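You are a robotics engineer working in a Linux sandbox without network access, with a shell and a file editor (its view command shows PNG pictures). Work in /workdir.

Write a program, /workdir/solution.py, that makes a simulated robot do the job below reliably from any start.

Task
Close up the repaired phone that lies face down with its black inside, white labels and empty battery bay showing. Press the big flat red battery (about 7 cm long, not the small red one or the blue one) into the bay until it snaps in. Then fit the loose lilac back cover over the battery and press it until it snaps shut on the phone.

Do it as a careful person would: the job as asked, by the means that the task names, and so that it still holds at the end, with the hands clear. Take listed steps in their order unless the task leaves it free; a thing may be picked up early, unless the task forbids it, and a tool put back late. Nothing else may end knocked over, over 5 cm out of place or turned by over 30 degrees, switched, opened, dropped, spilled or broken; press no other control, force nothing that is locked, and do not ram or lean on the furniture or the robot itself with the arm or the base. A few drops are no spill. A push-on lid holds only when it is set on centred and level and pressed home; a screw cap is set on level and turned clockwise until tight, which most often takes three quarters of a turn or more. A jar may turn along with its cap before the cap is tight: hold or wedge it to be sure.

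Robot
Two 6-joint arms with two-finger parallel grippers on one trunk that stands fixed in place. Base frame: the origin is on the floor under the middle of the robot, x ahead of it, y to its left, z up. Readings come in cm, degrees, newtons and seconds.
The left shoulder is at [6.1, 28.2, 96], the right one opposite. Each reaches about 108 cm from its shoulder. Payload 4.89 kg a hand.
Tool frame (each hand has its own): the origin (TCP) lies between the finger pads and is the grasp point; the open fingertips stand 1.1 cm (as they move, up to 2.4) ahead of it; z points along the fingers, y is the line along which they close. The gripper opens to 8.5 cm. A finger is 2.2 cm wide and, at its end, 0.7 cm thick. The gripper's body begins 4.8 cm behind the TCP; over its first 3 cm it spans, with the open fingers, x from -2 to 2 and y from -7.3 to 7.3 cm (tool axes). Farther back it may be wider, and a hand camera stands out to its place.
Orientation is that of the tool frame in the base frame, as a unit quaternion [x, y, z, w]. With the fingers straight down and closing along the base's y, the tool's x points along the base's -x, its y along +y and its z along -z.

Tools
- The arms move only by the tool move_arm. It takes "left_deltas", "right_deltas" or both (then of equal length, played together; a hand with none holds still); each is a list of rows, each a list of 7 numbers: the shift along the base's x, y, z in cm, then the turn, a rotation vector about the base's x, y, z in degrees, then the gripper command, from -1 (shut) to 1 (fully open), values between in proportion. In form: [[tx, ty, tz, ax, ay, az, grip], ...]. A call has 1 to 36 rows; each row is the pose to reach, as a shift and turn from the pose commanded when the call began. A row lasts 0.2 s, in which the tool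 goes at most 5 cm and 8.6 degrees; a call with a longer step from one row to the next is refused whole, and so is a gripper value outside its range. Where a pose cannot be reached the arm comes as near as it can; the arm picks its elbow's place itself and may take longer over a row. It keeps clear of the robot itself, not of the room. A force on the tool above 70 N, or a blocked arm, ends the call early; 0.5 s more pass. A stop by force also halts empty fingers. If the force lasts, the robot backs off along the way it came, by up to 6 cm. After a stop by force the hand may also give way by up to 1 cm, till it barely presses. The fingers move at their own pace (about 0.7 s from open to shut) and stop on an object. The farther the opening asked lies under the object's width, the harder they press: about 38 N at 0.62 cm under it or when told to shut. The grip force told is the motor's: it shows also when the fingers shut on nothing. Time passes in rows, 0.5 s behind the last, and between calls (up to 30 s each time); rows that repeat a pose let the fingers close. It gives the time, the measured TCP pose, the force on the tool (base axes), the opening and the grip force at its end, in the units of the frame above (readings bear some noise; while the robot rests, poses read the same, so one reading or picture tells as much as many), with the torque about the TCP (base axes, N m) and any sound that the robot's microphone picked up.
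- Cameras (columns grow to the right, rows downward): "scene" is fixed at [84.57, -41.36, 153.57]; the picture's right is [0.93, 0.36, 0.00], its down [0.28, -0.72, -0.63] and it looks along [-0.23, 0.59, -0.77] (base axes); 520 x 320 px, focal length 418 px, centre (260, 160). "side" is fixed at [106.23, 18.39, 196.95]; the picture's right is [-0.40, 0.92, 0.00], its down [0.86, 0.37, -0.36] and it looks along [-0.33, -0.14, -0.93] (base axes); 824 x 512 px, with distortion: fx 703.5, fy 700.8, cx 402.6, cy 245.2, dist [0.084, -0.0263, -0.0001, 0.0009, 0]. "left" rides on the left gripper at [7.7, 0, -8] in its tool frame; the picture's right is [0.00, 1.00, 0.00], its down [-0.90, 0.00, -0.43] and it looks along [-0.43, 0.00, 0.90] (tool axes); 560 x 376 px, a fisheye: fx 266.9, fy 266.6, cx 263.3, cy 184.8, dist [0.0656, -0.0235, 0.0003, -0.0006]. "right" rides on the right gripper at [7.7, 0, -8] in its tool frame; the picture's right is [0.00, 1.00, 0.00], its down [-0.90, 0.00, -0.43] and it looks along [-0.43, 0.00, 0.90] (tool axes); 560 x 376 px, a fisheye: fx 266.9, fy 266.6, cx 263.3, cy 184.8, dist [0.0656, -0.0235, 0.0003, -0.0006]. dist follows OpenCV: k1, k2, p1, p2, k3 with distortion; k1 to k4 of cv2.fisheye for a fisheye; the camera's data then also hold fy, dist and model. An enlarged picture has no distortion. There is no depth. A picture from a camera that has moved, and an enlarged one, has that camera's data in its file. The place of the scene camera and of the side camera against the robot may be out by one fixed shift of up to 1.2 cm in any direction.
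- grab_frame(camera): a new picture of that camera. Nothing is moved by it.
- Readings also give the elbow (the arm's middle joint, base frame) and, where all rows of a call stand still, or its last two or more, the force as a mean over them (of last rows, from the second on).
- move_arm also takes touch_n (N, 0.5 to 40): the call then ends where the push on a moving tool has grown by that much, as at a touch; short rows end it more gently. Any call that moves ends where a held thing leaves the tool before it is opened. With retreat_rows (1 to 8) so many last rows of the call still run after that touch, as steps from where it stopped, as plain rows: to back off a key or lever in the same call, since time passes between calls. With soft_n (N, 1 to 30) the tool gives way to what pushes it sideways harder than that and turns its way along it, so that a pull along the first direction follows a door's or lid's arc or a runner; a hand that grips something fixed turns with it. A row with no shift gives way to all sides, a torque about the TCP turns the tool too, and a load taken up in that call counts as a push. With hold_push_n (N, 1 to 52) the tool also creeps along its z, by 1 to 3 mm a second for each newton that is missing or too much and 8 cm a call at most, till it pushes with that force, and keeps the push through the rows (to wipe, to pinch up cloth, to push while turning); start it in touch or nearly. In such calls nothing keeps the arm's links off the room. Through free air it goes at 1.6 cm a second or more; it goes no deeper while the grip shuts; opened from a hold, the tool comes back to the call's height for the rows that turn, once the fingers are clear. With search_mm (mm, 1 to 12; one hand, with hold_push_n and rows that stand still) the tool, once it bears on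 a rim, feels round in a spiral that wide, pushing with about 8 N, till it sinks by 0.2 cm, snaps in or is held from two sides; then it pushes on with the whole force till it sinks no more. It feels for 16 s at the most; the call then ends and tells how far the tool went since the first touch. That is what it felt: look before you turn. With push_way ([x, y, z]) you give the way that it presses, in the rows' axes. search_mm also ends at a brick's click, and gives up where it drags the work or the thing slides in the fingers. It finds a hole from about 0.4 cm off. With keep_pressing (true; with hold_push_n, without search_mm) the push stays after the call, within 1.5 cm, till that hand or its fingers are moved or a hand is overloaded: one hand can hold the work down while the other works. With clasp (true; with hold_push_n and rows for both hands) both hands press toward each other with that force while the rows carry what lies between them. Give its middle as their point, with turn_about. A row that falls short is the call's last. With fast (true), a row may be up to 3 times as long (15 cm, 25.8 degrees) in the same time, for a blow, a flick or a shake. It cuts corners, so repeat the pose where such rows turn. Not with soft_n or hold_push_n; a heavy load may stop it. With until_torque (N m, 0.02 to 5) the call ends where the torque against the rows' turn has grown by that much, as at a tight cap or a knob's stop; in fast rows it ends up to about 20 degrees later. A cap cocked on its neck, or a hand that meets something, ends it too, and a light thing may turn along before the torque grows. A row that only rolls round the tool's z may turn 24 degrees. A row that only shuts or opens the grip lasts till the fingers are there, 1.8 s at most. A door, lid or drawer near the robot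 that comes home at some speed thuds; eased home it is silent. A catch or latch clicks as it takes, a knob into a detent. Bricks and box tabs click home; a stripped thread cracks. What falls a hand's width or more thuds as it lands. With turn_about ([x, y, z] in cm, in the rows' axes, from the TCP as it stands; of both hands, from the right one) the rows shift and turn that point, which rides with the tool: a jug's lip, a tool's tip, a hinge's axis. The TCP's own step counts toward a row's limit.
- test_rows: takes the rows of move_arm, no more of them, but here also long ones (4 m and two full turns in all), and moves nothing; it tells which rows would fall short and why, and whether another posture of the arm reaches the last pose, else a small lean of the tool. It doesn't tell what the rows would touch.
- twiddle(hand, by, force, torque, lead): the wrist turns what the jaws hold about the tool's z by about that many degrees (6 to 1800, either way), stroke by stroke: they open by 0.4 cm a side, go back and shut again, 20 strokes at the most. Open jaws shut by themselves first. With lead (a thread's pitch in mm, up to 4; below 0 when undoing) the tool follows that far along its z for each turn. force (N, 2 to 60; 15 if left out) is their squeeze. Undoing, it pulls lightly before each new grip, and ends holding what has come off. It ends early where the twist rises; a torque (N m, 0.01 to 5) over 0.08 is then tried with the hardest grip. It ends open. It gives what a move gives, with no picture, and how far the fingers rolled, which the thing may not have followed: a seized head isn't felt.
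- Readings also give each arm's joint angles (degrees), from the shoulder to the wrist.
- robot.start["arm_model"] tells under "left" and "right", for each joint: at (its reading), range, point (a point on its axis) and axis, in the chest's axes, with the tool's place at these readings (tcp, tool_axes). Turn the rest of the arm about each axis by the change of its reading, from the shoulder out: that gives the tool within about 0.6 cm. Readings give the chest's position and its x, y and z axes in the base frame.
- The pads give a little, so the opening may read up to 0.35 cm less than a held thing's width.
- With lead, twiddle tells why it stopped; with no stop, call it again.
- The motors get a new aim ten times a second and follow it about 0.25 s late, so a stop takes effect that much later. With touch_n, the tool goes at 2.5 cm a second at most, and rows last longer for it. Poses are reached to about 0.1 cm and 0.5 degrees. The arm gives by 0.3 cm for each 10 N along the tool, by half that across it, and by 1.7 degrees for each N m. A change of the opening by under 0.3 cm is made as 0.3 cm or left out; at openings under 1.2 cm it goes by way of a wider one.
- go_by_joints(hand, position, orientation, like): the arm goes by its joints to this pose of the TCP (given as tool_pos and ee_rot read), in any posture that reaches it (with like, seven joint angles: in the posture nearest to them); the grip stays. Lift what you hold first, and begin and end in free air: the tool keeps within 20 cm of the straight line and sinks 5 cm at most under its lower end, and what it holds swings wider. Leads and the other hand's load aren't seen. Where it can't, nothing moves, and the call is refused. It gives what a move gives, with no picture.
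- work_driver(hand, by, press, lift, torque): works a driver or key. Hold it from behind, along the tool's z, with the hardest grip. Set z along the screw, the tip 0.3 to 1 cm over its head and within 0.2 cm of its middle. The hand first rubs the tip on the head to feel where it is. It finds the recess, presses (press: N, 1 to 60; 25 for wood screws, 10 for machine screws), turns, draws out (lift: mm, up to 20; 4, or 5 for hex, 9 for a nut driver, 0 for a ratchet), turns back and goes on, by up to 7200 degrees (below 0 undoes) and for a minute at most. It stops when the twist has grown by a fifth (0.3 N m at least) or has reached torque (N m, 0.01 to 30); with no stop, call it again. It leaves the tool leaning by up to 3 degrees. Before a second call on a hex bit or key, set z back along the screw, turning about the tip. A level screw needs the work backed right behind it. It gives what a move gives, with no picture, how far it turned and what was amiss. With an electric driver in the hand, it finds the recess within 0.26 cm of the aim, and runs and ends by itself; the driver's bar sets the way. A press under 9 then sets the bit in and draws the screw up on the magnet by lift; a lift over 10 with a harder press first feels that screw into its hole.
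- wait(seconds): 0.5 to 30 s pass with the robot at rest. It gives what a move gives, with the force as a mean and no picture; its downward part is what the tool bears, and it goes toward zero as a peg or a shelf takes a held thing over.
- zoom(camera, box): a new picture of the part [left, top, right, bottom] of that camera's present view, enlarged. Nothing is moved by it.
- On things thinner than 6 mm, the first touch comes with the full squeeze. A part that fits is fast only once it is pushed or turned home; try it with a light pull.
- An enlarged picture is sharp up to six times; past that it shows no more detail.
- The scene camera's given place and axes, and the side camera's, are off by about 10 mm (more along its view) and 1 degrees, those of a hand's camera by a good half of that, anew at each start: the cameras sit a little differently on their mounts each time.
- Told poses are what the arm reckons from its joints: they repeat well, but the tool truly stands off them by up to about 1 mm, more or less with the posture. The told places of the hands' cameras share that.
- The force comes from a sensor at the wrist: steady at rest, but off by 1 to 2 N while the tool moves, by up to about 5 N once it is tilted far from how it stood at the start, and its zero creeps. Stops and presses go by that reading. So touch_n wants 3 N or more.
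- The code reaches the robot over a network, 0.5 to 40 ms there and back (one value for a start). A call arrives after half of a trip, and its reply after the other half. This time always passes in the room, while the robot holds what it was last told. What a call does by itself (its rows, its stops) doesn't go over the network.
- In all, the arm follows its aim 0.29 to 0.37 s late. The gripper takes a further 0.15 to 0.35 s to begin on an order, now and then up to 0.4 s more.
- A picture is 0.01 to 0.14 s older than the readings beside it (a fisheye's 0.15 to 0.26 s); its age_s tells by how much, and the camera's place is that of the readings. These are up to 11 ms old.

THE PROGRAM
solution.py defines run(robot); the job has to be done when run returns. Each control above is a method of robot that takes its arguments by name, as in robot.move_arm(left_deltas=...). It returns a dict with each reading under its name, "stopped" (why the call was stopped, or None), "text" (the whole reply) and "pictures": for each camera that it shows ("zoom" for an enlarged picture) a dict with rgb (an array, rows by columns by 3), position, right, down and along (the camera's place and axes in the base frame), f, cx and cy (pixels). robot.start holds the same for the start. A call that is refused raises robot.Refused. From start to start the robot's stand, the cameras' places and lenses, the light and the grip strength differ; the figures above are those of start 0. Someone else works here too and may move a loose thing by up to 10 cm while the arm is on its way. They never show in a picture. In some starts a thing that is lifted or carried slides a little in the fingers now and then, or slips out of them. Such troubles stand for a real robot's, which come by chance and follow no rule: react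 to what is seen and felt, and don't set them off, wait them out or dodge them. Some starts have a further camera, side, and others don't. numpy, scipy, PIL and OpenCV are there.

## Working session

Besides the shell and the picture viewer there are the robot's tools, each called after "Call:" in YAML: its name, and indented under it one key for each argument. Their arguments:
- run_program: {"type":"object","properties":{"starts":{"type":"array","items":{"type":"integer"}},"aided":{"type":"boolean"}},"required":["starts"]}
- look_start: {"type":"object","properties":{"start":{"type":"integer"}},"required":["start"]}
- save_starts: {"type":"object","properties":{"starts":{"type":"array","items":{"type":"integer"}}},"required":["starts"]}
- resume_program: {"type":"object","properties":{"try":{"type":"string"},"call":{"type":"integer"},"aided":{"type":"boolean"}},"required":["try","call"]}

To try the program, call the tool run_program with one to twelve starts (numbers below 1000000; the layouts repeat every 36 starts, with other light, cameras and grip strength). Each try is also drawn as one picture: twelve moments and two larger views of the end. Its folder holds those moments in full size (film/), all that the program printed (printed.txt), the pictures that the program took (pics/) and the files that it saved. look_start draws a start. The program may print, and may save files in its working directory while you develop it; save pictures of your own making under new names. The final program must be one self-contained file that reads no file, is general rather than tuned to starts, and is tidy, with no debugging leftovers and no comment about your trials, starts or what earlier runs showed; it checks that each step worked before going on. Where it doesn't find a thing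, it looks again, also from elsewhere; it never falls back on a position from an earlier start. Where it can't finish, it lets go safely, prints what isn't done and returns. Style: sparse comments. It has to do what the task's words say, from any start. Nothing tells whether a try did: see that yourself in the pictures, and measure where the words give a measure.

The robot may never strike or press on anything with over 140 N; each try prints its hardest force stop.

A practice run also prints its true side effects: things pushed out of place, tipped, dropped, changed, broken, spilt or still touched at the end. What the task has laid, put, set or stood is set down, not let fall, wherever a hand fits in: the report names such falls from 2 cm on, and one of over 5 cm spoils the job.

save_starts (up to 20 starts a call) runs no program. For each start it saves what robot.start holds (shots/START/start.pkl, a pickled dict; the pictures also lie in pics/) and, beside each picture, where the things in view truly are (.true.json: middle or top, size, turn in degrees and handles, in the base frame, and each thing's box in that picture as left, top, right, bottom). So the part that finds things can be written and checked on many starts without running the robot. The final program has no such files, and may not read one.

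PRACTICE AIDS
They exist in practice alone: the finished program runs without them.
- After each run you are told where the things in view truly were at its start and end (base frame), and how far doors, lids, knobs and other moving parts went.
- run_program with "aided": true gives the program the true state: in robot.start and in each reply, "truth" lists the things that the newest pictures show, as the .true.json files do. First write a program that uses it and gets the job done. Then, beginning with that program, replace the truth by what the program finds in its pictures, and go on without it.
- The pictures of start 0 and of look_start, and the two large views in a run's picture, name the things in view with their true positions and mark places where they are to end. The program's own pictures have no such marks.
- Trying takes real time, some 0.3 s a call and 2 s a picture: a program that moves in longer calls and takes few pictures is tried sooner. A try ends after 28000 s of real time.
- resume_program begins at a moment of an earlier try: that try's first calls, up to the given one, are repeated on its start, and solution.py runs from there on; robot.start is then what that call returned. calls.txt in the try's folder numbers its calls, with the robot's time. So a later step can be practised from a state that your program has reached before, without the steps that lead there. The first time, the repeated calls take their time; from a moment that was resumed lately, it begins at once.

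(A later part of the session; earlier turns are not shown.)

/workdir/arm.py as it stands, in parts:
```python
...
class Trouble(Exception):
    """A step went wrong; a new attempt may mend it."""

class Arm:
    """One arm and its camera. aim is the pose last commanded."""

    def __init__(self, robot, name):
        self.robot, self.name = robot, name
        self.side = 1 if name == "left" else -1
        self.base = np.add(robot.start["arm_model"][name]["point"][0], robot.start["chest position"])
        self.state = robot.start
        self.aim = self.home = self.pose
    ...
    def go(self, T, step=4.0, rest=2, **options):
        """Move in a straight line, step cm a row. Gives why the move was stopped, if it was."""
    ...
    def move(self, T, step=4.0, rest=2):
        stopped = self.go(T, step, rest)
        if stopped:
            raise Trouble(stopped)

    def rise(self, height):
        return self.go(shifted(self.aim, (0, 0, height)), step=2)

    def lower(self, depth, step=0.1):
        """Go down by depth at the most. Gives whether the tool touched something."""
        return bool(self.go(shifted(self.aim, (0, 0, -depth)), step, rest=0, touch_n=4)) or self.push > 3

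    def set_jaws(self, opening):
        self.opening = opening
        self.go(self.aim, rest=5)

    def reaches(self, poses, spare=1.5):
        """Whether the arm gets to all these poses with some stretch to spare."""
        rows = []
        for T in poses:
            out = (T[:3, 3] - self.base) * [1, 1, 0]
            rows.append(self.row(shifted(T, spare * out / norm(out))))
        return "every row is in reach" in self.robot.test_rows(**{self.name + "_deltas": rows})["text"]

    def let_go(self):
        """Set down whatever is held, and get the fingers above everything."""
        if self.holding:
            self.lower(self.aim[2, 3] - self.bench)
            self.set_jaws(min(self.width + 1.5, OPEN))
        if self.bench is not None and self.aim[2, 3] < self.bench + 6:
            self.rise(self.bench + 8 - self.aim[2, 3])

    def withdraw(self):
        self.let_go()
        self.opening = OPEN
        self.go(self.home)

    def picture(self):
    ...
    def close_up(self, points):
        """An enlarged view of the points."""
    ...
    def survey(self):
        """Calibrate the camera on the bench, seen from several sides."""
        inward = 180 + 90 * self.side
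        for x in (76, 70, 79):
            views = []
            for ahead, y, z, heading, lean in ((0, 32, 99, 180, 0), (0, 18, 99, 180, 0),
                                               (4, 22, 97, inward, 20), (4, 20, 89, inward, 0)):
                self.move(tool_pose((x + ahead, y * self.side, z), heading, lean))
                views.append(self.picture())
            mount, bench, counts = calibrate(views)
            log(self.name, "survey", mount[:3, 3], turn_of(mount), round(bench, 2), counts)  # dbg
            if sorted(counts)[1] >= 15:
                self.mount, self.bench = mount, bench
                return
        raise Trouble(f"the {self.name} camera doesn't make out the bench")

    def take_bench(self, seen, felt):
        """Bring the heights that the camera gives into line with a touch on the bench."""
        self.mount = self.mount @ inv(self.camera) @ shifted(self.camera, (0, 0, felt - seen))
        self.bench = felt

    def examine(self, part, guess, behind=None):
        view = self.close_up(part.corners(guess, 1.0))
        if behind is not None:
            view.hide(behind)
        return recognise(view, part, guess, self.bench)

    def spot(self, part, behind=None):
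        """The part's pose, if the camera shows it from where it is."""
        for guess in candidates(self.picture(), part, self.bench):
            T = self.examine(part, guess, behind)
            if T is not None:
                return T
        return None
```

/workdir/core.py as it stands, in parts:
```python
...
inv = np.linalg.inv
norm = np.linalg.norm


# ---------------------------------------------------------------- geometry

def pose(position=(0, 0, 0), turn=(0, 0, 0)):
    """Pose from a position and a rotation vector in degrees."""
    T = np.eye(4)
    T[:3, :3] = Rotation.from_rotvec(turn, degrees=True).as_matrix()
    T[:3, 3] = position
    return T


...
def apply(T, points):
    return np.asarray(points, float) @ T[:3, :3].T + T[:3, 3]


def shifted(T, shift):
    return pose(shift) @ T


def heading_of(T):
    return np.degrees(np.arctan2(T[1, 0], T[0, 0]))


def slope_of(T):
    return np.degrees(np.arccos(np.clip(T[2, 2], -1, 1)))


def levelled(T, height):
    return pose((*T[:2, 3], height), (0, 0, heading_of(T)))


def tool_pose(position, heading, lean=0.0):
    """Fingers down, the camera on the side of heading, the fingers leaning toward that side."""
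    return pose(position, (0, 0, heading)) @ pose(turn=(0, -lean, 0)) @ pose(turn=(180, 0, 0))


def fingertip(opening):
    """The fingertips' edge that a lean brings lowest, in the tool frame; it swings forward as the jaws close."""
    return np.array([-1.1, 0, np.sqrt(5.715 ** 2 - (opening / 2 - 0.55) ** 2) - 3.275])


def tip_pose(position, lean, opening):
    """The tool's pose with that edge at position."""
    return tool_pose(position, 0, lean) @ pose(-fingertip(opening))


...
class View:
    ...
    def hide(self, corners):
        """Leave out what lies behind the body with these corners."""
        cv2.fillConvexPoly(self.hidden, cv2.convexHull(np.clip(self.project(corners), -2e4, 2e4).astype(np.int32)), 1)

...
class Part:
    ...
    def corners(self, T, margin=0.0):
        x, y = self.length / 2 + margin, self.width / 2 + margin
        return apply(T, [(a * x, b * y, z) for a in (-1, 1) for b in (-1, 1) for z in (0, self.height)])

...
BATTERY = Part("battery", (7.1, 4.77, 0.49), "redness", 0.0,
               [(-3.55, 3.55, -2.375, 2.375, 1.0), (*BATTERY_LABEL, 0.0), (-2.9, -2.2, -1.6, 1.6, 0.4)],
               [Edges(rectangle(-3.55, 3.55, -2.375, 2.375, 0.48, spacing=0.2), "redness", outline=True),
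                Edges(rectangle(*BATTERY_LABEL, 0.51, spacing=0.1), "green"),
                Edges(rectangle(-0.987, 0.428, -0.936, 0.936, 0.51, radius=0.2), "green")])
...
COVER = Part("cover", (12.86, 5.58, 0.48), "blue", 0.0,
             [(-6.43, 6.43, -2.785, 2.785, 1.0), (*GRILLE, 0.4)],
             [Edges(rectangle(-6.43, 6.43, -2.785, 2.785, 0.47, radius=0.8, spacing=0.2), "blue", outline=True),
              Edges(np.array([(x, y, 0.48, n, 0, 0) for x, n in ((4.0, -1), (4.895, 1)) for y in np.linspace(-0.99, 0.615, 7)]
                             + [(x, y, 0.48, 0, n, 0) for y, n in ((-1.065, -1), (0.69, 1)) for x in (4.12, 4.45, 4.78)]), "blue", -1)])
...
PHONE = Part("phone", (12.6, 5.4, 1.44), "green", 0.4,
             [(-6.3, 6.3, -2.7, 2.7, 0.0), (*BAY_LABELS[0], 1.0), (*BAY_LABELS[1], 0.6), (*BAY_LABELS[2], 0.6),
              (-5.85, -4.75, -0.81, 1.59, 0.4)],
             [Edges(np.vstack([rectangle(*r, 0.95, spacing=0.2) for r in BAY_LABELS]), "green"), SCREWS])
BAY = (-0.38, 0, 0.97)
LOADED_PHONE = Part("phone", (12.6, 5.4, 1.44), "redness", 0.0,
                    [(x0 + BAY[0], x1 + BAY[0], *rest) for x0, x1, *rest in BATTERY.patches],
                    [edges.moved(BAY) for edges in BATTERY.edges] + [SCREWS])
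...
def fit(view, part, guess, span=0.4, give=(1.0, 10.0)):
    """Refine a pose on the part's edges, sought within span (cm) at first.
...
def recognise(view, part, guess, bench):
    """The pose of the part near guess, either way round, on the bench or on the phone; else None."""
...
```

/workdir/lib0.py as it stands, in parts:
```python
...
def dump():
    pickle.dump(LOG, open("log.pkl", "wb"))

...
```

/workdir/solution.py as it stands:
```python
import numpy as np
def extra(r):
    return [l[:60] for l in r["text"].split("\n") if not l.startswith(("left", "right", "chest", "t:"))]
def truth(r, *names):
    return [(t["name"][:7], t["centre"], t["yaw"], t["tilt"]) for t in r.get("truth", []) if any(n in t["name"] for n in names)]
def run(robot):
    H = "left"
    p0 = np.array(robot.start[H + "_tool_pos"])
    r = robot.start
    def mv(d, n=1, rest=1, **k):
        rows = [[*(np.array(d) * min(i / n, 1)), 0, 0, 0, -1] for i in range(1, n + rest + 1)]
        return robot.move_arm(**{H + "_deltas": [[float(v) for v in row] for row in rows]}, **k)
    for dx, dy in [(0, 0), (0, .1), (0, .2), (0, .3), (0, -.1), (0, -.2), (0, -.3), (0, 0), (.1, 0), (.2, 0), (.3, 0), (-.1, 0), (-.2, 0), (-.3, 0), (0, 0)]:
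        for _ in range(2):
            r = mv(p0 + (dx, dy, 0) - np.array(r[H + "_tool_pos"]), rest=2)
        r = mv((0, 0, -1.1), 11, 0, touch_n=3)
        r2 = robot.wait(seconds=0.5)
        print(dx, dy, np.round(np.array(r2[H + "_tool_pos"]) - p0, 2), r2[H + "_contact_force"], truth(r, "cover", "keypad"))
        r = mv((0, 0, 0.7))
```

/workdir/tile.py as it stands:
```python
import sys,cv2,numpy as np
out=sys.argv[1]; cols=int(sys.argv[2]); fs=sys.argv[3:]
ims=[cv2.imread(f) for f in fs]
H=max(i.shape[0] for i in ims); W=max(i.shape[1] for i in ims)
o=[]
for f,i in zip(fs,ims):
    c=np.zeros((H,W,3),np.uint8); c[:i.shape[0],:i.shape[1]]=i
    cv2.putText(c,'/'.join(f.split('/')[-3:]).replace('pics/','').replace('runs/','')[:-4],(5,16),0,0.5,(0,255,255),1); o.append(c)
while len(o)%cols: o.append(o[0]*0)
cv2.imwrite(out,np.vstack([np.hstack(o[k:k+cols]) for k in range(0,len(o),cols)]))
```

```bash
cd /workdir && python3 - <<'EOF'
s=open('core.py').read()
s=s.replace('''def tip_pose(position, lean, opening):
    """The tool's pose with that edge at position."""
    return tool_pose(position, 0, lean) @ pose(-fingertip(opening))
''','''def tip_pose(position, stance, opening):
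    """The pose of the tool, turned as stance, that has that edge at position."""
    return pose(position) @ stance @ pose(-fingertip(opening))
''')
s=s.replace('''norm = np.linalg.norm
''','''norm = np.linalg.norm

OPEN = 8.5
CARRY_HEIGHT = 1.9
LOOKOUTS = [(76, 6), (76, 26), (84, 0), (84, 20), (62, 12), (66, 36)]
ATTEMPTS = 20
''',1)
open('core.py','w').write(s)
s=open('arm.py').read()
s=s.replace('''class Arm:''','''class Stuck(Exception):
    """The job can't be finished."""


class Arm:''')
s=s.replace('''raise Trouble(f"the {self.name} camera''','''raise Stuck(f"the {self.name} camera''')
s=s.replace('''        """Set down whatever is held, and get the fingers above everything."""''','''        """Set down whatever is held, and open the fingers above everything."""''')
s=s.replace('''            self.rise(self.bench + 8 - self.aim[2, 3])

    def withdraw(self):
        self.let_go()
        self.opening = OPEN
        self.go(self.home)
''','''            self.rise(self.bench + 9 - self.aim[2, 3])
        if self.opening < OPEN:
            self.set_jaws(OPEN)

    def withdraw(self):
        self.let_go()
        self.go(self.home)
''')
open('arm.py','w').write(s)
EOF
cat > job.py <<'EOF'


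# ---------------------------------------------------------------- the job

class Step:
    """How a part goes onto its host, the phone as it looks by then.

    grip_height is that of the fingertips over the part's underside. The underside has entered its seat
    when it is less than entered above the bench, and lies in it when it is less than lying above it.
    """

    def __init__(self, part, host, seat, grip_height, entered, lying):
        self.part, self.host, self.seat = part, host, pose(seat)
        self.grip_height, self.entered, self.lying = grip_height, entered, lying

    def grip(self, stance):
        """The tool's pose in the frame of the gripped part."""
        return tip_pose((-0.35 * stance[0, 0], 0, self.grip_height), stance, self.part.width)

    def heights(self, T, bench):
        return self.part.corners(T)[::2, 2] - bench

    def lies_in_seat(self, T, bench):
        heights = self.heights(T, bench)
        return self.seat[2, 3] - 0.35 < heights.min() and heights.max() < self.lying


STEPS = [Step(BATTERY, PHONE, BAY, grip_height=0.17, entered=1.4, lying=1.2),
         Step(COVER, LOADED_PHONE, (0, 0, 1.09), grip_height=0.07, entered=1.37, lying=1.37)]


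class Job:
    def __init__(self, robot):
        self.robot = robot
        self.arms = [Arm(robot, "right"), Arm(robot, "left")]
        self.arm = self.arms[0]
        self.phone = None
        self.undone = list(STEPS)

    def do(self):
        self.phone = self.find(PHONE)
        places = [self.find(step.part) for step in STEPS]
        for step, T in zip(STEPS, places):
            self.install(step, T)
            self.undone.remove(step)

    def use(self, arm):
        """Make this the working arm; the other one stays out of the way."""
        if arm is not self.arm:
            self.arm.withdraw()
            self.arm = arm
        if arm.bench is None:
            arm.survey()

    def find(self, part):
        T = None if self.arm.bench is None else self.arm.spot(part)
        for arm in sorted(self.arms, key=lambda a: a is not self.arm):
            for x, y in LOOKOUTS:
                if T is None:
                    self.use(arm)
                    arm.move(tool_pose((x, y * arm.side, arm.bench + 18), 180))
                    T = arm.spot(part)
        if T is None:
            raise Stuck(f"the {part.name} is not to be seen")
        log("found", part.name, show(T))  # dbg
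        return T

    def install(self, step, T):
        """Bring the part, last seen at T, into its seat and snap it in."""
        self.arms.sort(key=lambda arm: norm(T[:3, 3] - arm.base))
        for arm in self.arms:
            arm.snaps = 0
        for _ in range(ATTEMPTS):
            try:
                T = self.find(step.part) if T is None else T
                stance = self.choose_stance(step, T)
                expected, T = T, self.look_down_on(step, T, stance)
                if np.abs(step.part.corners(T) - step.part.corners(expected)).max() > 1.5:
                    continue
                if step.lies_in_seat(T, self.arm.bench) and self.press(step, T, stance):
                    return
                T = self.place(step, self.pick(step, T, stance))
            except (Trouble, self.robot.Refused) as trouble:
                print(f"{step.part.name}: {trouble}")
                self.arm.let_go()
                T = None
        raise Stuck(f"the {step.part.name} won't snap in")

    def choose_stance(self, step, T):
        """Take the arm and the least lean of the fingers that reach both the part and its seat."""
        seat = self.phone @ step.seat
        for arm in self.arms:
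            heading = 0 if seat[:2, 0] @ (seat[:2, 3] - arm.base[:2]) > 0 else 180
            for lean in (15, 20, 25, 30, 35):
                stance = tool_pose((0, 0, 0), heading, lean)
                poses = [shifted(place @ step.grip(stance), (0, 0, z)) for place in (T, seat) for z in (5, 0)]
                if arm.reaches(poses):
                    self.use(arm)
                    log("stance", arm.name, heading, lean)  # dbg
                    return stance
        raise Stuck(f"the {step.part.name} or its seat is out of reach")

    def look_down_on(self, step, T, stance):
        self.arm.opening = step.part.width + 1.7
        self.arm.move(shifted(T @ step.grip(stance), (0, 0, 4)))
        T = self.arm.examine(step.part, T)
        if T is None:
            raise Trouble("it is not where it was")
        log("above", show(T), "heights", step.heights(T, self.arm.bench), tr(step))  # dbg
        return T

    def pick(self, step, T, stance):
        """Take the part by its long sides and lift it. Gives the tool's pose in its frame."""
        arm, part = self.arm, step.part
        on_bench = T[2, 3] < arm.bench + 0.6 and slope_of(T) < 2
        T = levelled(T, T[2, 3]) if on_bench else T
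        target = T @ step.grip(stance)
        if step.heights(T, arm.bench).min() > 0.6 and part.width < PHONE.width:
            sunk = arm.bench + PHONE.height - apply(target, fingertip(part.width))[2]
            target = shifted(target, (0, 0, max(sunk, 0)))
        arm.move(shifted(target, (0, 0, 2)), rest=0)
        if on_bench:
            touched = arm.lower(3.6, step=0.2)
            felt = apply(arm.pose, fingertip(arm.width))[2]
            log("bench seen %.2f felt %.2f" % (T[2, 3], felt), touched)  # dbg
            if not touched or abs(felt - T[2, 3]) > 0.6:
                raise Trouble("the fingers don't find the bench beside it")
            arm.take_bench(T[2, 3], felt)
            T, target = (shifted(X, (0, 0, felt - T[2, 3])) for X in (T, target))
            arm.move(target, rest=0)
        elif arm.lower(2, step=0.2) and arm.pose[2, 3] > target[2, 3] + 0.2:
            raise Trouble("something is in the fingers' way")
        arm.set_jaws(part.width - 0.8)
        self.check_held(part)
        hold = inv(T) @ arm.aim
        self.carry(part, levelled(T, arm.bench + CARRY_HEIGHT) @ hold, step=1)
        T = self.see_held(part, hold)[1]
        log("lifted", show(T), arm.width)  # dbg
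        return inv(T) @ arm.aim

    def check_held(self, part):
        if not self.arm.holding or abs(self.arm.width - part.width) > 0.35:
            raise Trouble("the fingers don't hold it")

    def carry(self, part, T, step=2, rest=2):
        self.arm.move(T, step, rest)
        self.check_held(part)

    def see_held(self, part, hold):
        guess = self.arm.pose @ inv(hold)
        view = self.arm.close_up(PHONE.corners(guess, 0.8))
        T, shares = fit(view, part, guess)
        if shares.min() < 0.55:
            T = recognise(view, part, guess, self.arm.bench)
        if T is None:
            raise Trouble("it has shifted in the fingers")
        return view, T

    def sight_phone(self, step, hold):
        """Measure the phone past the held part, and seek it nearby if it has been moved."""
        arm, way = self.arm, np.sign(hold[0, 0])
        for back in (5.5, -3, 14, 5.5):
            T = levelled(self.phone, arm.bench + CARRY_HEIGHT) @ pose((-way * back, 0, 0))
            if not arm.reaches([T @ hold], spare=0.3):
                continue
            self.carry(step.part, T @ hold)
            behind = step.part.corners(T, 0.4)
            phone = arm.examine(step.host, self.phone, behind)
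            phone = arm.spot(step.host, behind) if phone is None else phone
            if phone is not None:
                log("phone", show(phone), "z %.2f" % (phone[2, 3] - arm.bench), tr(None))  # dbg
                moved = np.abs(PHONE.corners(phone) - PHONE.corners(self.phone)).max()
                self.phone = phone
                return moved < 1.5
        raise Trouble("the phone is not to be seen")

    def line_up(self, step, hold):
        """Hold the part just above its seat."""
        arm, part = self.arm, step.part
        aim = None
        for _ in range(4):
            hover = levelled(self.phone @ step.seat, arm.bench + PHONE.height + 0.2)
            aim = hover @ hold if aim is None else aim
            if not arm.reaches([aim], spare=0.3):
                raise Trouble("its seat is out of reach in this grip")
            # The joints stick a little, but alike each time if the pose is always come at the same way.
            self.carry(part, shifted(aim, (0, 0, 0.3) - 0.6 * np.sign(hold[0, 0]) * hover[:3, 0]), rest=0)
            self.carry(part, aim)
            T = self.see_over_phone(step, hold)
            hover = levelled(self.phone @ step.seat, hover[2, 3])
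            miss = np.abs(part.corners(inv(hover) @ T) - part.corners(np.eye(4))).max(axis=0)
            log(" hover", show(inv(hover) @ T), "miss", miss)  # dbg
            if np.all(miss < (0.06, 0.045, 0.12)):
                break
            aim = hover @ inv(T) @ aim
            hold = inv(hover) @ aim
        return hold

    def see_over_phone(self, step, hold):
        """The held part's pose; the phone's is refined where its screws show past the part."""
        view, T = self.see_held(step.part, hold)
        view.hide(step.part.corners(T, 0.2))
        phone, shares = fit(view, PHONE, self.phone, span=0.2, give=(0.02, 0.05))
        if shares.min() > 0.6:
            log("  screws", show(inv(self.phone) @ phone), shares)  # dbg
            self.phone = phone
        return T

    def place(self, step, hold):
        """Lower the held part into its seat and release it. Gives where it should lie."""
        arm = self.arm
        for _ in range(5):
            if not self.sight_phone(step, hold):
                continue
            hold = self.line_up(step, hold)
            arm.lower(1.2)
            self.check_held(step.part)
            T = self.see_over_phone(step, hold)
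            log(" touch", show(inv(self.phone @ step.seat) @ T), "heights", step.heights(T, arm.bench), "tool %.2f" % (arm.pose @ inv(hold))[2, 3])  # dbg
            if step.heights(T, arm.bench).max() < step.entered:
                arm.set_jaws(step.part.width + 1.7)
                return self.phone @ step.seat
            hold = inv(T) @ arm.aim
            self.carry(step.part, levelled(T, arm.bench + CARRY_HEIGHT) @ hold, step=1, rest=0)
        raise Trouble("it doesn't enter its seat")

    def press(self, step, T, stance):
        """Press with the shut fingers, ever harder, until the snap is heard. Gives whether the part is fast."""
        arm, part = self.arm, step.part
        arm.set_jaws(0)
        for along in (0, -0.3, 0.3):
            top = levelled(T, T[2, 3]) @ tip_pose((along * part.length, 0, part.height), stance, 0)
            arm.move(shifted(top, (0, 0, 0.6)))
            if not arm.lower(1.4):
                raise Trouble("the fingers don't meet it")
            for _ in range(12):
                if arm.snaps or arm.push > 40 or arm.go(shifted(arm.aim, (0, 0, -0.25)), rest=1):
                    break
            log(" press", along, arm.state[arm.name + "_contact_force"], "snaps", arm.snaps)  # dbg
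            arm.go(shifted(top, (0, 0, 4 if arm.snaps else 0.6)), step=1)
            if arm.snaps:
                break
        else:
            raise Trouble("no snap is heard")
        arm.set_jaws(part.width + 1.7)
        T = self.look_down_on(step, T, stance)
        self.phone = T @ inv(step.seat)
        return step.lies_in_seat(T, arm.bench)


def run(robot):
    job = Job(robot)
    try:
        job.do()
    except (Stuck, Trouble, robot.Refused) as reason:
        print(f"Stopped: {reason}.")
    job.arm.withdraw()
    if job.undone:
        print("Not done: snapping in the " + " and the ".join(step.part.name for step in job.undone) + ".")
    else:
        print("Done: the battery and the cover have snapped in.")
EOF
cat > dbg.py <<'EOF'


import pickle, time
np.set_printoptions(precision=3, suppress=True, linewidth=200)
class Spy:
    def __init__(s, robot):
        s.r, s.log, s.n, s.t, s.last = robot, [], 0, 0, robot.start
        s.start, s.Refused = robot.start, robot.Refused
    def __getattr__(s, name):
        def call(**kw):
            r = getattr(s.r, name)(**kw); s.n += 1
            s.t = r.get("t", s.t)
            if "truth" in r: s.last = r
            s.log.append((name, kw, r))
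            return r
        return call
def show(T): return "%s h%.2f s%.2f" % (T[:3, 3], heading_of(T), slope_of(T))
LINES = []
SPY = None
def log(*a): LINES.append(("%3d %5.1f " % (SPY.n, SPY.t) if SPY else "") + " ".join(str(x) for x in a))
def tr(step):
    n = "rear housing" if step is None else "phone battery" if step.part is BATTERY else "back cover"
    return [(t["centre"], t["yaw"], t["tilt"]) for t in SPY.last.get("truth", []) if t["name"] == n] or ""
_run, _print = run, print
def print(*a):
    log("PRINT", *a); _print(*a)
def run(robot):
    global SPY
    SPY = Spy(robot)
    try: _run(SPY)
    finally:
        pickle.dump(SPY.log, open("log.pkl", "wb"))
        open("trace.txt", "w").write("\n".join(LINES) + "\n")
EOF
cat > build.sh <<'EOF'
#!/bin/sh
cd /workdir
if [ "$1" = final ]; then cat core.py arm.py job.py | grep -v '# dbg$' > solution.py; else cat core.py arm.py job.py dbg.py $1 > solution.py; fi
python3 -m py_compile solution.py && wc -l solution.py
EOF
chmod +x build.sh && ./build.sh
```

```text
784 solution.py
```

Call:
run_program:
  starts: [1,5]
  aided: true

```text
start 1: the program ran to its end; ended at 169 s after 119 calls; force stops 0; side effects: none; picture: runs/015_start1/film.png
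truly, at the start (base frame, cm): rear housing middle [89.0, 5.0, 79.1], turned -90.0 degrees; back cover middle [89.0, 22.0, 78.2], turned -90.0 degrees; keypad phone middle [89.0, 5.0, 78.4], turned -90.0 degrees; charging socket middle [105.5, 34.5, 78.1], turned -80.0 degrees; charging socket middle [104.5, 52.6, 78.1], turned -40.0 degrees
truly, at the end (base frame, cm): rear housing middle [89.0, 5.0, 79.1], turned -90.0 degrees; back cover middle [89.0, 5.0, 79.3], turned -90.0 degrees; phone battery middle [89.0, 4.6, 79.2], turned -90.0 degrees; charging socket middle [105.5, 34.5, 78.1], turned -80.0 degrees; keypad phone middle [89.0, 5.0, 78.4], turned -90.0 degrees; housing screw middle [86.8, -0.9, 78.8], turned -90.0 degrees; charging socket middle [104.5, 52.6, 78.1], turned -40.0 degrees; housing screw middle [91.1, -0.9, 78.8], turned -90.0 degrees
truly, parts that move: station heat knob turns from -120 (shut) to 120 (open) degrees: -120 at the start, -120 to -120 on the way, -120 at the end; station power switch turns from -10 (shut) to 10 (open) degrees: -10 at the start, -10 to -10 on the way, -10 at the end
Done: the battery and the cover have snapped in.

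start 5: the program ran to its end; ended at 162 s after 105 calls; force stops 0; side effects: none; picture: runs/015_start5/film.png
truly, at the start (base frame, cm): rear housing middle [89.0, 0.0, 79.1], turned -90.0 degrees; phone battery middle [89.0, -17.0, 78.2], turned -90.0 degrees; keypad phone middle [89.0, 0.0, 78.4], turned -90.0 degrees
truly, at the end (base frame, cm): rear housing middle [89.1, 0.0, 79.1], turned -90.0 degrees; phone battery middle [89.1, -0.4, 79.2], turned -90.0 degrees; back cover middle [89.1, 0.0, 79.3], turned -90.0 degrees; keypad phone middle [89.1, 0.0, 78.4], turned -90.0 degrees; housing screw middle [86.9, 5.8, 78.8], turned -90.0 degrees; housing screw middle [91.2, 5.8, 78.8], turned -90.0 degrees
truly, parts that move: station heat knob turns from -120 (shut) to 120 (open) degrees: -120 at the start, -120 to -120 on the way, -120 at the end; station power switch turns from -10 (shut) to 10 (open) degrees: -10 at the start, -10 to -10 on the way, -10 at the end
Done: the battery and the cover have snapped in.
```

```bash
cd /workdir; cut -c1-210 runs/015_start1/trace.txt; grep -v "  fit" runs/015_start5/trace.txt | cut -c1-210
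```

```text
  8   9.9 right survey [0.248 0.427 1.645] [-0.165  0.403 -0.16 ] 77.94 [373, 229, 381, 73, 223, 303]
 11  16.6   fit phone 0.4 0 0 [110.526 -27.386  77.853] h-44.26 s2.71 [0.176 0.109]
 11  16.6   fit phone 0.4 0 180 [109.79  -26.787  78.297] h132.94 s4.22 [0.176 0.125]
 11  16.6   fit phone 0.8 0 0 [110.022 -27.047  78.177] h-46.88 s2.50 [0.132 0.156]
 11  16.6   fit phone 0.8 0 180 [110.829 -27.317  77.842] h130.90 s0.39 [0.11  0.266]
 11  16.6   fit phone 0.8 0.7 0 [109.006 -26.48   78.83 ] h-46.97 s2.32 [0.132 0.281]
 11  16.6   fit phone 0.8 0.7 180 [110.411 -27.125  78.08 ] h131.59 s0.65 [0.118 0.281]
 11  16.6   fit phone 0.8 1.4 0 [108.744 -26.336  78.976] h-46.88 s2.54 [0.147 0.312]
 11  16.6   fit phone 0.8 1.4 180 [109.941 -26.835  78.368] h132.10 s0.95 [0.11  0.375]
 12  16.6   fit phone 0.4 0 0 [88.709  2.909 78.222] h97.79 s1.82 [0.206 0.391]
 12  16.6   fit phone 0.4 0 180 [88.875  2.953 77.993] h-81.36 s1.62 [0.125 0.297]
 12  16.6   fit phone 0.8 0 0 [88.457  2.906 78.807] h97.32 s5.14 [0.169 0.344]
 12  16.6   fit phone 0.8 0 180 [88.968  2.972 77.937] h-80.64 s2.81 [0.169 0.266]
 12  16.6   fit phone 0.8 0.7 0 [88.49   2.801 78.846] h97.34 s1.59 [0.118 0.312]
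 12  16.6   fit phone 0.8 0.7 180 [88.825  2.908 78.108] h-81.10 s2.75 [0.169 0.344]
 12  16.6   fit phone 0.8 1.4 0 [86.896  2.104 80.694] h94.88 s7.43 [0.272 0.203]
 12  16.6   fit phone 0.8 1.4 180 [86.467  1.522 80.938] h-84.20 s8.54 [0.257 0.203]
 13  16.6   fit phone 0.4 0 0 [66.39  -3.375 77.643] h46.75 s4.74 [0.176 0.208]
 13  16.6   fit phone 0.4 0 180 [66.424 -3.58  78.097] h-133.96 s9.38 [0.184 0.188]
 13  16.6   fit phone 0.8 0 0 [66.343 -3.378 77.633] h45.42 s8.25 [0.154 0.208]
 13  16.6   fit phone 0.8 0 180 [66.264 -3.757 78.298] h-131.99 s9.75 [0.176 0.167]
 13  16.6   fit phone 0.8 0.7 0 [66.34  -3.345 77.743] h46.28 s5.61 [0.191 0.208]
 13  16.6   fit phone 0.8 0.7 180 [66.467 -3.706 78.534] h-135.46 s13.83 [0.125 0.188]
 13  16.6   fit phone 0.8 1.4 0 [66.536 -3.483 78.459] h48.50 s8.67 [0.176 0.229]
 13  16.6   fit phone 0.8 1.4 180 [66.523 -3.688 78.616] h-132.27 s6.55 [0.118 0.208]
 16  29.1   fit phone 0.4 0 0 [88.777  3.847 78.21 ] h91.17 s1.22 [0.485 0.156]
 16  29.1   fit phone 0.4 0 180 [88.982  4.582 77.935] h-89.19 s0.63 [0.507 0.094]
 16  29.1   fit phone 0.8 0 0 [88.945  4.957 78.014] h90.14 s0.13 [1.    0.578]
 16  29.1   fit phone 0.8 0 180 [88.981  4.581 77.936] h-89.18 s0.64 [0.507 0.094]
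 16  29.1   fit phone 0.8 0.7 0 [88.943  4.954 78.016] h90.14 s0.13 [1.    0.578]
 16  29.1   fit phone 0.8 0.7 180 [88.926  4.506 77.998] h-89.22 s0.85 [0.529 0.094]
 16  29.1   fit phone 0.8 1.4 0 [88.941  4.951 78.018] h90.14 s0.14 [1.    0.578]
 16  29.1   fit phone 0.8 1.4 180 [88.631  4.207 78.364] h-88.76 s1.78 [0.5   0.141]
 16  29.1 found phone [88.945  4.957 78.014] h90.14 s0.13
 18  29.1   fit battery 0.4 0 0 [ 88.318 -13.811  77.67 ] h17.24 s8.84 [0.069 0.058 0.088]
 18  29.1   fit battery 0.4 0 180 [ 88.476 -13.835  77.464] h-177.14 s9.04 [0.052 0.096 0.235]
 18  29.1   fit battery 0.8 0 0 [ 88.546 -13.441  77.549] h15.08 s15.33 [0.129 0.058 0.235]
 18  29.1   fit battery 0.8 0 180 [ 88.155 -13.917  78.06 ] h-178.60 s7.09 [0.19  0.385 0.265]
 18  29.1   fit battery 0.8 0.7 0 [ 88.092 -13.698  78.123] h14.82 s15.10 [0.161 0.038 0.235]
 18  29.1   fit battery 0.8 0.7 180 [ 87.643 -14.198  78.709] h-177.30 s8.69 [0.19  0.365 0.324]
 18  29.1   fit battery 0.8 1.4 0 [ 87.061 -14.449  79.378] h21.11 s16.76 [0.086 0.    0.147]
 18  29.1   fit battery 0.8 1.4 180 [ 87.21  -14.439  79.26 ] h-176.56 s9.97 [0.19  0.385 0.353]
 19  29.1   fit battery 0.4 0 0 [94.661  0.212 78.659] h-138.48 s3.14 [0.052 0.212 0.206]
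 19  29.1   fit battery 0.4 0 180 [95.342  1.135 78.017] h44.44 s2.81 [0.14  0.192 0.118]
 19  29.1   fit battery 0.8 0 0 [95.305  0.728 78.244] h-131.91 s5.47 [0.065 0.25  0.265]
 19  29.1   fit battery 0.8 0 180 [95.51   1.247 78.055] h42.93 s8.78 [0.052 0.192 0.206]
 19  29.1   fit battery 0.8 0.7 0 [94.575  0.071 78.902] h-132.23 s3.72 [0.065 0.308 0.118]
 19  29.1   fit battery 0.8 0.7 180 [94.833  0.543 78.538] h45.06 s7.20 [0.097 0.231 0.176]
 19  29.1   fit battery 0.8 1.4 0 [94.396 -0.038 79.031] h-135.54 s6.14 [0.069 0.173 0.147]
 19  29.1   fit battery 0.8 1.4 180 [94.783  0.434 78.747] h42.94 s9.50 [0.052 0.173 0.265]
 22  42.7   fit battery 0.4 0 0 [ 88.963 -11.927  78.118] h90.22 s0.17 [0.931 1.    1.   ]
 22  42.7 found battery [ 88.963 -11.927  78.118] h90.22 s0.17
 24  42.7   fit cover 0.4 0 0 [89.011 22.056 77.998] h90.08 s0.07 [1. 1.]
 24  42.7 found cover [89.011 22.056 77.998] h90.08 s0.07
 27  42.7 stance right 0 25
 29  53.0   fit battery 0.4 0 0 [ 89.081 -11.996  78.068] h90.09 s0.33 [0.974 1.    1.   ]
 29  53.0 above [ 89.081 -11.996  78.068] h90.09 s0.33 heights [0.121 0.147 0.113 0.14 ] [([89.0, -12.0, 78.2], -90.0, 0)]
 31  57.8 bench seen 78.07 felt 78.02 True
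 35  62.8 lifted [ 89.147 -11.991  79.818] h90.13 s0.51 4.75
 38  65.5   fit phone 0.4 0 0 [89.08   4.976 77.933] h90.06 s0.12 [1. 1.]
 38  65.5 phone [89.08   4.976 77.933] h90.06 s0.12 z -0.09 [([89.0, 5.0, 79.1], -90.0, 0)]
 42  68.4   screws [-0.01  -0.007 -0.005] h0.02 s0.00 [1.]
 42  68.4  hover [-0.011 -0.017  0.019] h-0.21 s0.25 miss [0.022 0.03  0.037]
 44  71.3   screws [ 0.025  0.015 -0.002] h0.01 s0.00 [1.]
 44  71.3  touch [-0.026 -0.015  0.353] h-0.23 s0.29 heights [1.215 1.207 1.251 1.243] tool 79.21
 48  74.2 stance right 0 25
 50  75.6   fit battery 0.4 0 0 [89.085  4.574 78.932] h89.90 s0.31 [0.974 1.    1.   ]
 50  75.6 above [89.085  4.574 78.932] h89.90 s0.31 heights [0.916 0.934 0.889 0.908] [([89.0, 4.6, 79.2], -90.0, 0)]
 56  86.3  press 0 [-2.7, -0.6, 10.8] snaps 1
 60  92.5   fit battery 0.4 0 0 [89.103  4.586 78.974] h89.88 s0.36 [0.974 1.    1.   ]
 60  92.5 above [89.103  4.586 78.974] h89.88 s0.36 heights [0.932 0.96  0.947 0.975] [([89.0, 4.6, 79.2], -90.0, 0)]
 71 107.9 left survey [-0.004  0.647  0.215] [ 0.364 -0.168 -0.406] 78.07 [287, 183, 339, 65, 207, 295]
 71 107.9 stance left 180 15
 73 112.4   fit cover 0.4 0 0 [89.037 21.958 78.156] h90.04 s0.27 [1. 1.]
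 73 112.4 above [89.037 21.958 78.156] h90.04 s0.27 heights [0.117 0.104 0.065 0.051] [([89.0, 22.0, 78.2], -90.0, 0)]
 75 117.5 bench seen 78.16 felt 78.00 True
 79 122.5 lifted [89.114 21.953 79.91 ] h90.05 s0.21 5.56
 82 125.1   fit phone 0.4 0 0 [89.047  4.98  78.104] h90.16 s1.26 [0.915 0.969]
 82 125.1 phone [89.047  4.98  78.104] h90.16 s1.26 z 0.10 [([89.0, 5.0, 79.1], -90.0, 0)]
 86 128.0  hover [ 0.002  0.033 -0.041] h-0.14 s0.19 miss [0.01  0.05  0.064]
 90 130.6  hover [-0.036 -0.002  0.016] h0.37 s0.29 miss [0.056 0.045 0.044]
 94 133.2  hover [ 0.114 -0.009 -0.013] h-0.14 s0.16 miss [0.122 0.025 0.032]
 98 135.8  hover [-0.047 -0.035 -0.013] h-0.12 s0.17 miss [0.053 0.048 0.033]
100 138.5  touch [-0.076  0.     0.026] h-0.11 s1.37 heights [1.241 1.231 1.206 1.196] tool 79.17
102 141.1 stance left 180 15
104 142.5   fit cover 0.4 0 0 [89.037  4.898 79.26 ] h90.04 s0.21 [1. 1.]
104 142.5 above [89.037  4.898 79.26 ] h90.04 s0.21 heights [1.284 1.284 1.236 1.236] [([89.0, 4.9, 79.5], -90.0, 0)]
113 156.7  press 0 [-1.8, 0.8, 21.8] snaps 1
117 163.1   fit cover 0.4 0 0 [89.011  4.916 79.111] h90.02 s0.22 [1. 1.]
117 163.1 above [89.011  4.916 79.111] h90.02 s0.22 heights [1.132 1.137 1.084 1.089] [([89.0, 5.0, 79.3], -90.0, 0)]
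119 169.2 PRINT Done: the battery and the cover have snapped in.
  8   9.4 right survey [ 0.239 -0.057 -0.391] [ 0.021 -0.15   0.835] 78.03 [531, 349, 528, 142, 280, 498]
 11  15.9 found phone [89.019 -0.107 78.047] h89.86 s0.31
 23  41.8 found battery [ 88.977 -17.133  78.134] h89.90 s0.09
 25  41.8 found cover [89.161 16.919 77.945] h89.85 s0.16
 26  41.8 stance right 0 15
 28  54.4 above [ 89.072 -17.076  78.158] h89.89 s0.53 heights [0.091 0.105 0.153 0.167] [([89.0, -17.0, 78.2], -90.0, 0)]
 30  59.5 bench seen 78.16 felt 78.00 True
 34  64.4 lifted [ 89.165 -17.105  79.866] h89.79 s0.16 4.76
 37  67.0 phone [89.069 -0.132 77.899] h89.88 s0.17 z -0.10 [([89.0, 0.0, 79.1], -90.0, 0)]
 41  69.8   screws [-0.01   0.012  0.016] h-0.01 s0.01 [0.984]
 41  69.8  hover [-0.027  0.004 -0.02 ] h-0.03 s0.34 miss [0.031 0.006 0.042]
 43  72.5   screws [0.017 0.004 0.007] h0.01 s0.01 [0.984]
 43  72.5  touch [-0.035  0.003  0.359] h-0.03 s0.34 heights [1.228 1.22  1.278 1.269] tool 79.24
 45  75.2 stance right 0 15
 47  76.5 above [89.063 -0.533 78.959] h89.86 s0.24 heights [0.947 0.967 0.95  0.97 ] [([89.0, -0.4, 79.2], -90.0, 0)]
 53  86.8  press 0 [-1.6, 0.0, 11.7] snaps 1
 57  92.9 above [89.039 -0.479 78.935] h89.84 s0.31 heights [0.911 0.923 0.945 0.957] [([89.0, -0.4, 79.2], -90.0, 0)]
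 69 108.7 left survey [ 0.522 -0.095  0.936] [-0.534  0.659  0.472] 78.13 [320, 168, 350, 90, 184, 349]
 69 108.7 stance left 180 20
 71 113.2 above [88.995 17.018 78.142] h89.99 s0.34 heights [ 0.049  0.047 -0.026 -0.029] [([89.0, 17.0, 78.2], -90.0, 0)]
 73 118.1 bench seen 78.14 felt 78.04 True
 77 123.0 lifted [88.919 17.023 79.895] h89.97 s0.23 5.56
 80 125.7 phone [89.028  0.068 78.158] h90.02 s1.30 z 0.12 [([89.0, 0.0, 79.1], -90.0, 0)]
 84 128.7  hover [0.004 0.014 0.009] h0.22 s0.16 miss [0.014 0.04  0.02 ]
 86 131.3  touch [-0.016 -0.027  0.011] h0.24 s1.35 heights [1.239 1.228 1.218 1.207] tool 79.23
 88 134.0 stance left 180 15
 90 135.4 above [89.031 -0.005 79.278] h90.25 s0.31 heights [1.279 1.276 1.209 1.207] [([89.0, 0.0, 79.5], -90.0, 0)]
 99 149.2  press 0 [-4.6, 1.5, 23.2] snaps 1
103 155.8 above [89.075 -0.009 79.142] h90.24 s0.32 heights [1.145 1.138 1.075 1.068] [([89.1, 0.0, 79.3], -90.0, 0)]
105 161.8 PRINT Done: the battery and the cover have snapped in.
```

```bash
cd /workdir && ls runs/015_start1/pics/*right.png runs/015_start5/pics/*right.png; python3 tile.py m1.png 3 $(ls runs/015_start1/pics/*right.png | tail -n +2 | head -9 | grep -v xx) $(ls runs/015_start5/pics/*right.png | tail -n +6 | head -6)
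```

```text
runs/015_start1/pics/000_right.png
runs/015_start1/pics/002_right.png
runs/015_start1/pics/004_right.png
runs/015_start1/pics/007_right.png
runs/015_start1/pics/009_right.png
runs/015_start1/pics/012_right.png
runs/015_start1/pics/019_right.png
runs/015_start1/pics/021_right.png
runs/015_start1/pics/027_right.png
runs/015_start1/pics/029_right.png
runs/015_start5/pics/000_right.png
runs/015_start5/pics/002_right.png
runs/015_start5/pics/004_right.png
runs/015_start5/pics/007_right.png
runs/015_start5/pics/009_right.png
runs/015_start5/pics/012_right.png
runs/015_start5/pics/014_right.png
runs/015_start5/pics/021_right.png
runs/015_start5/pics/028_right.png
runs/015_start5/pics/030_right.png
```

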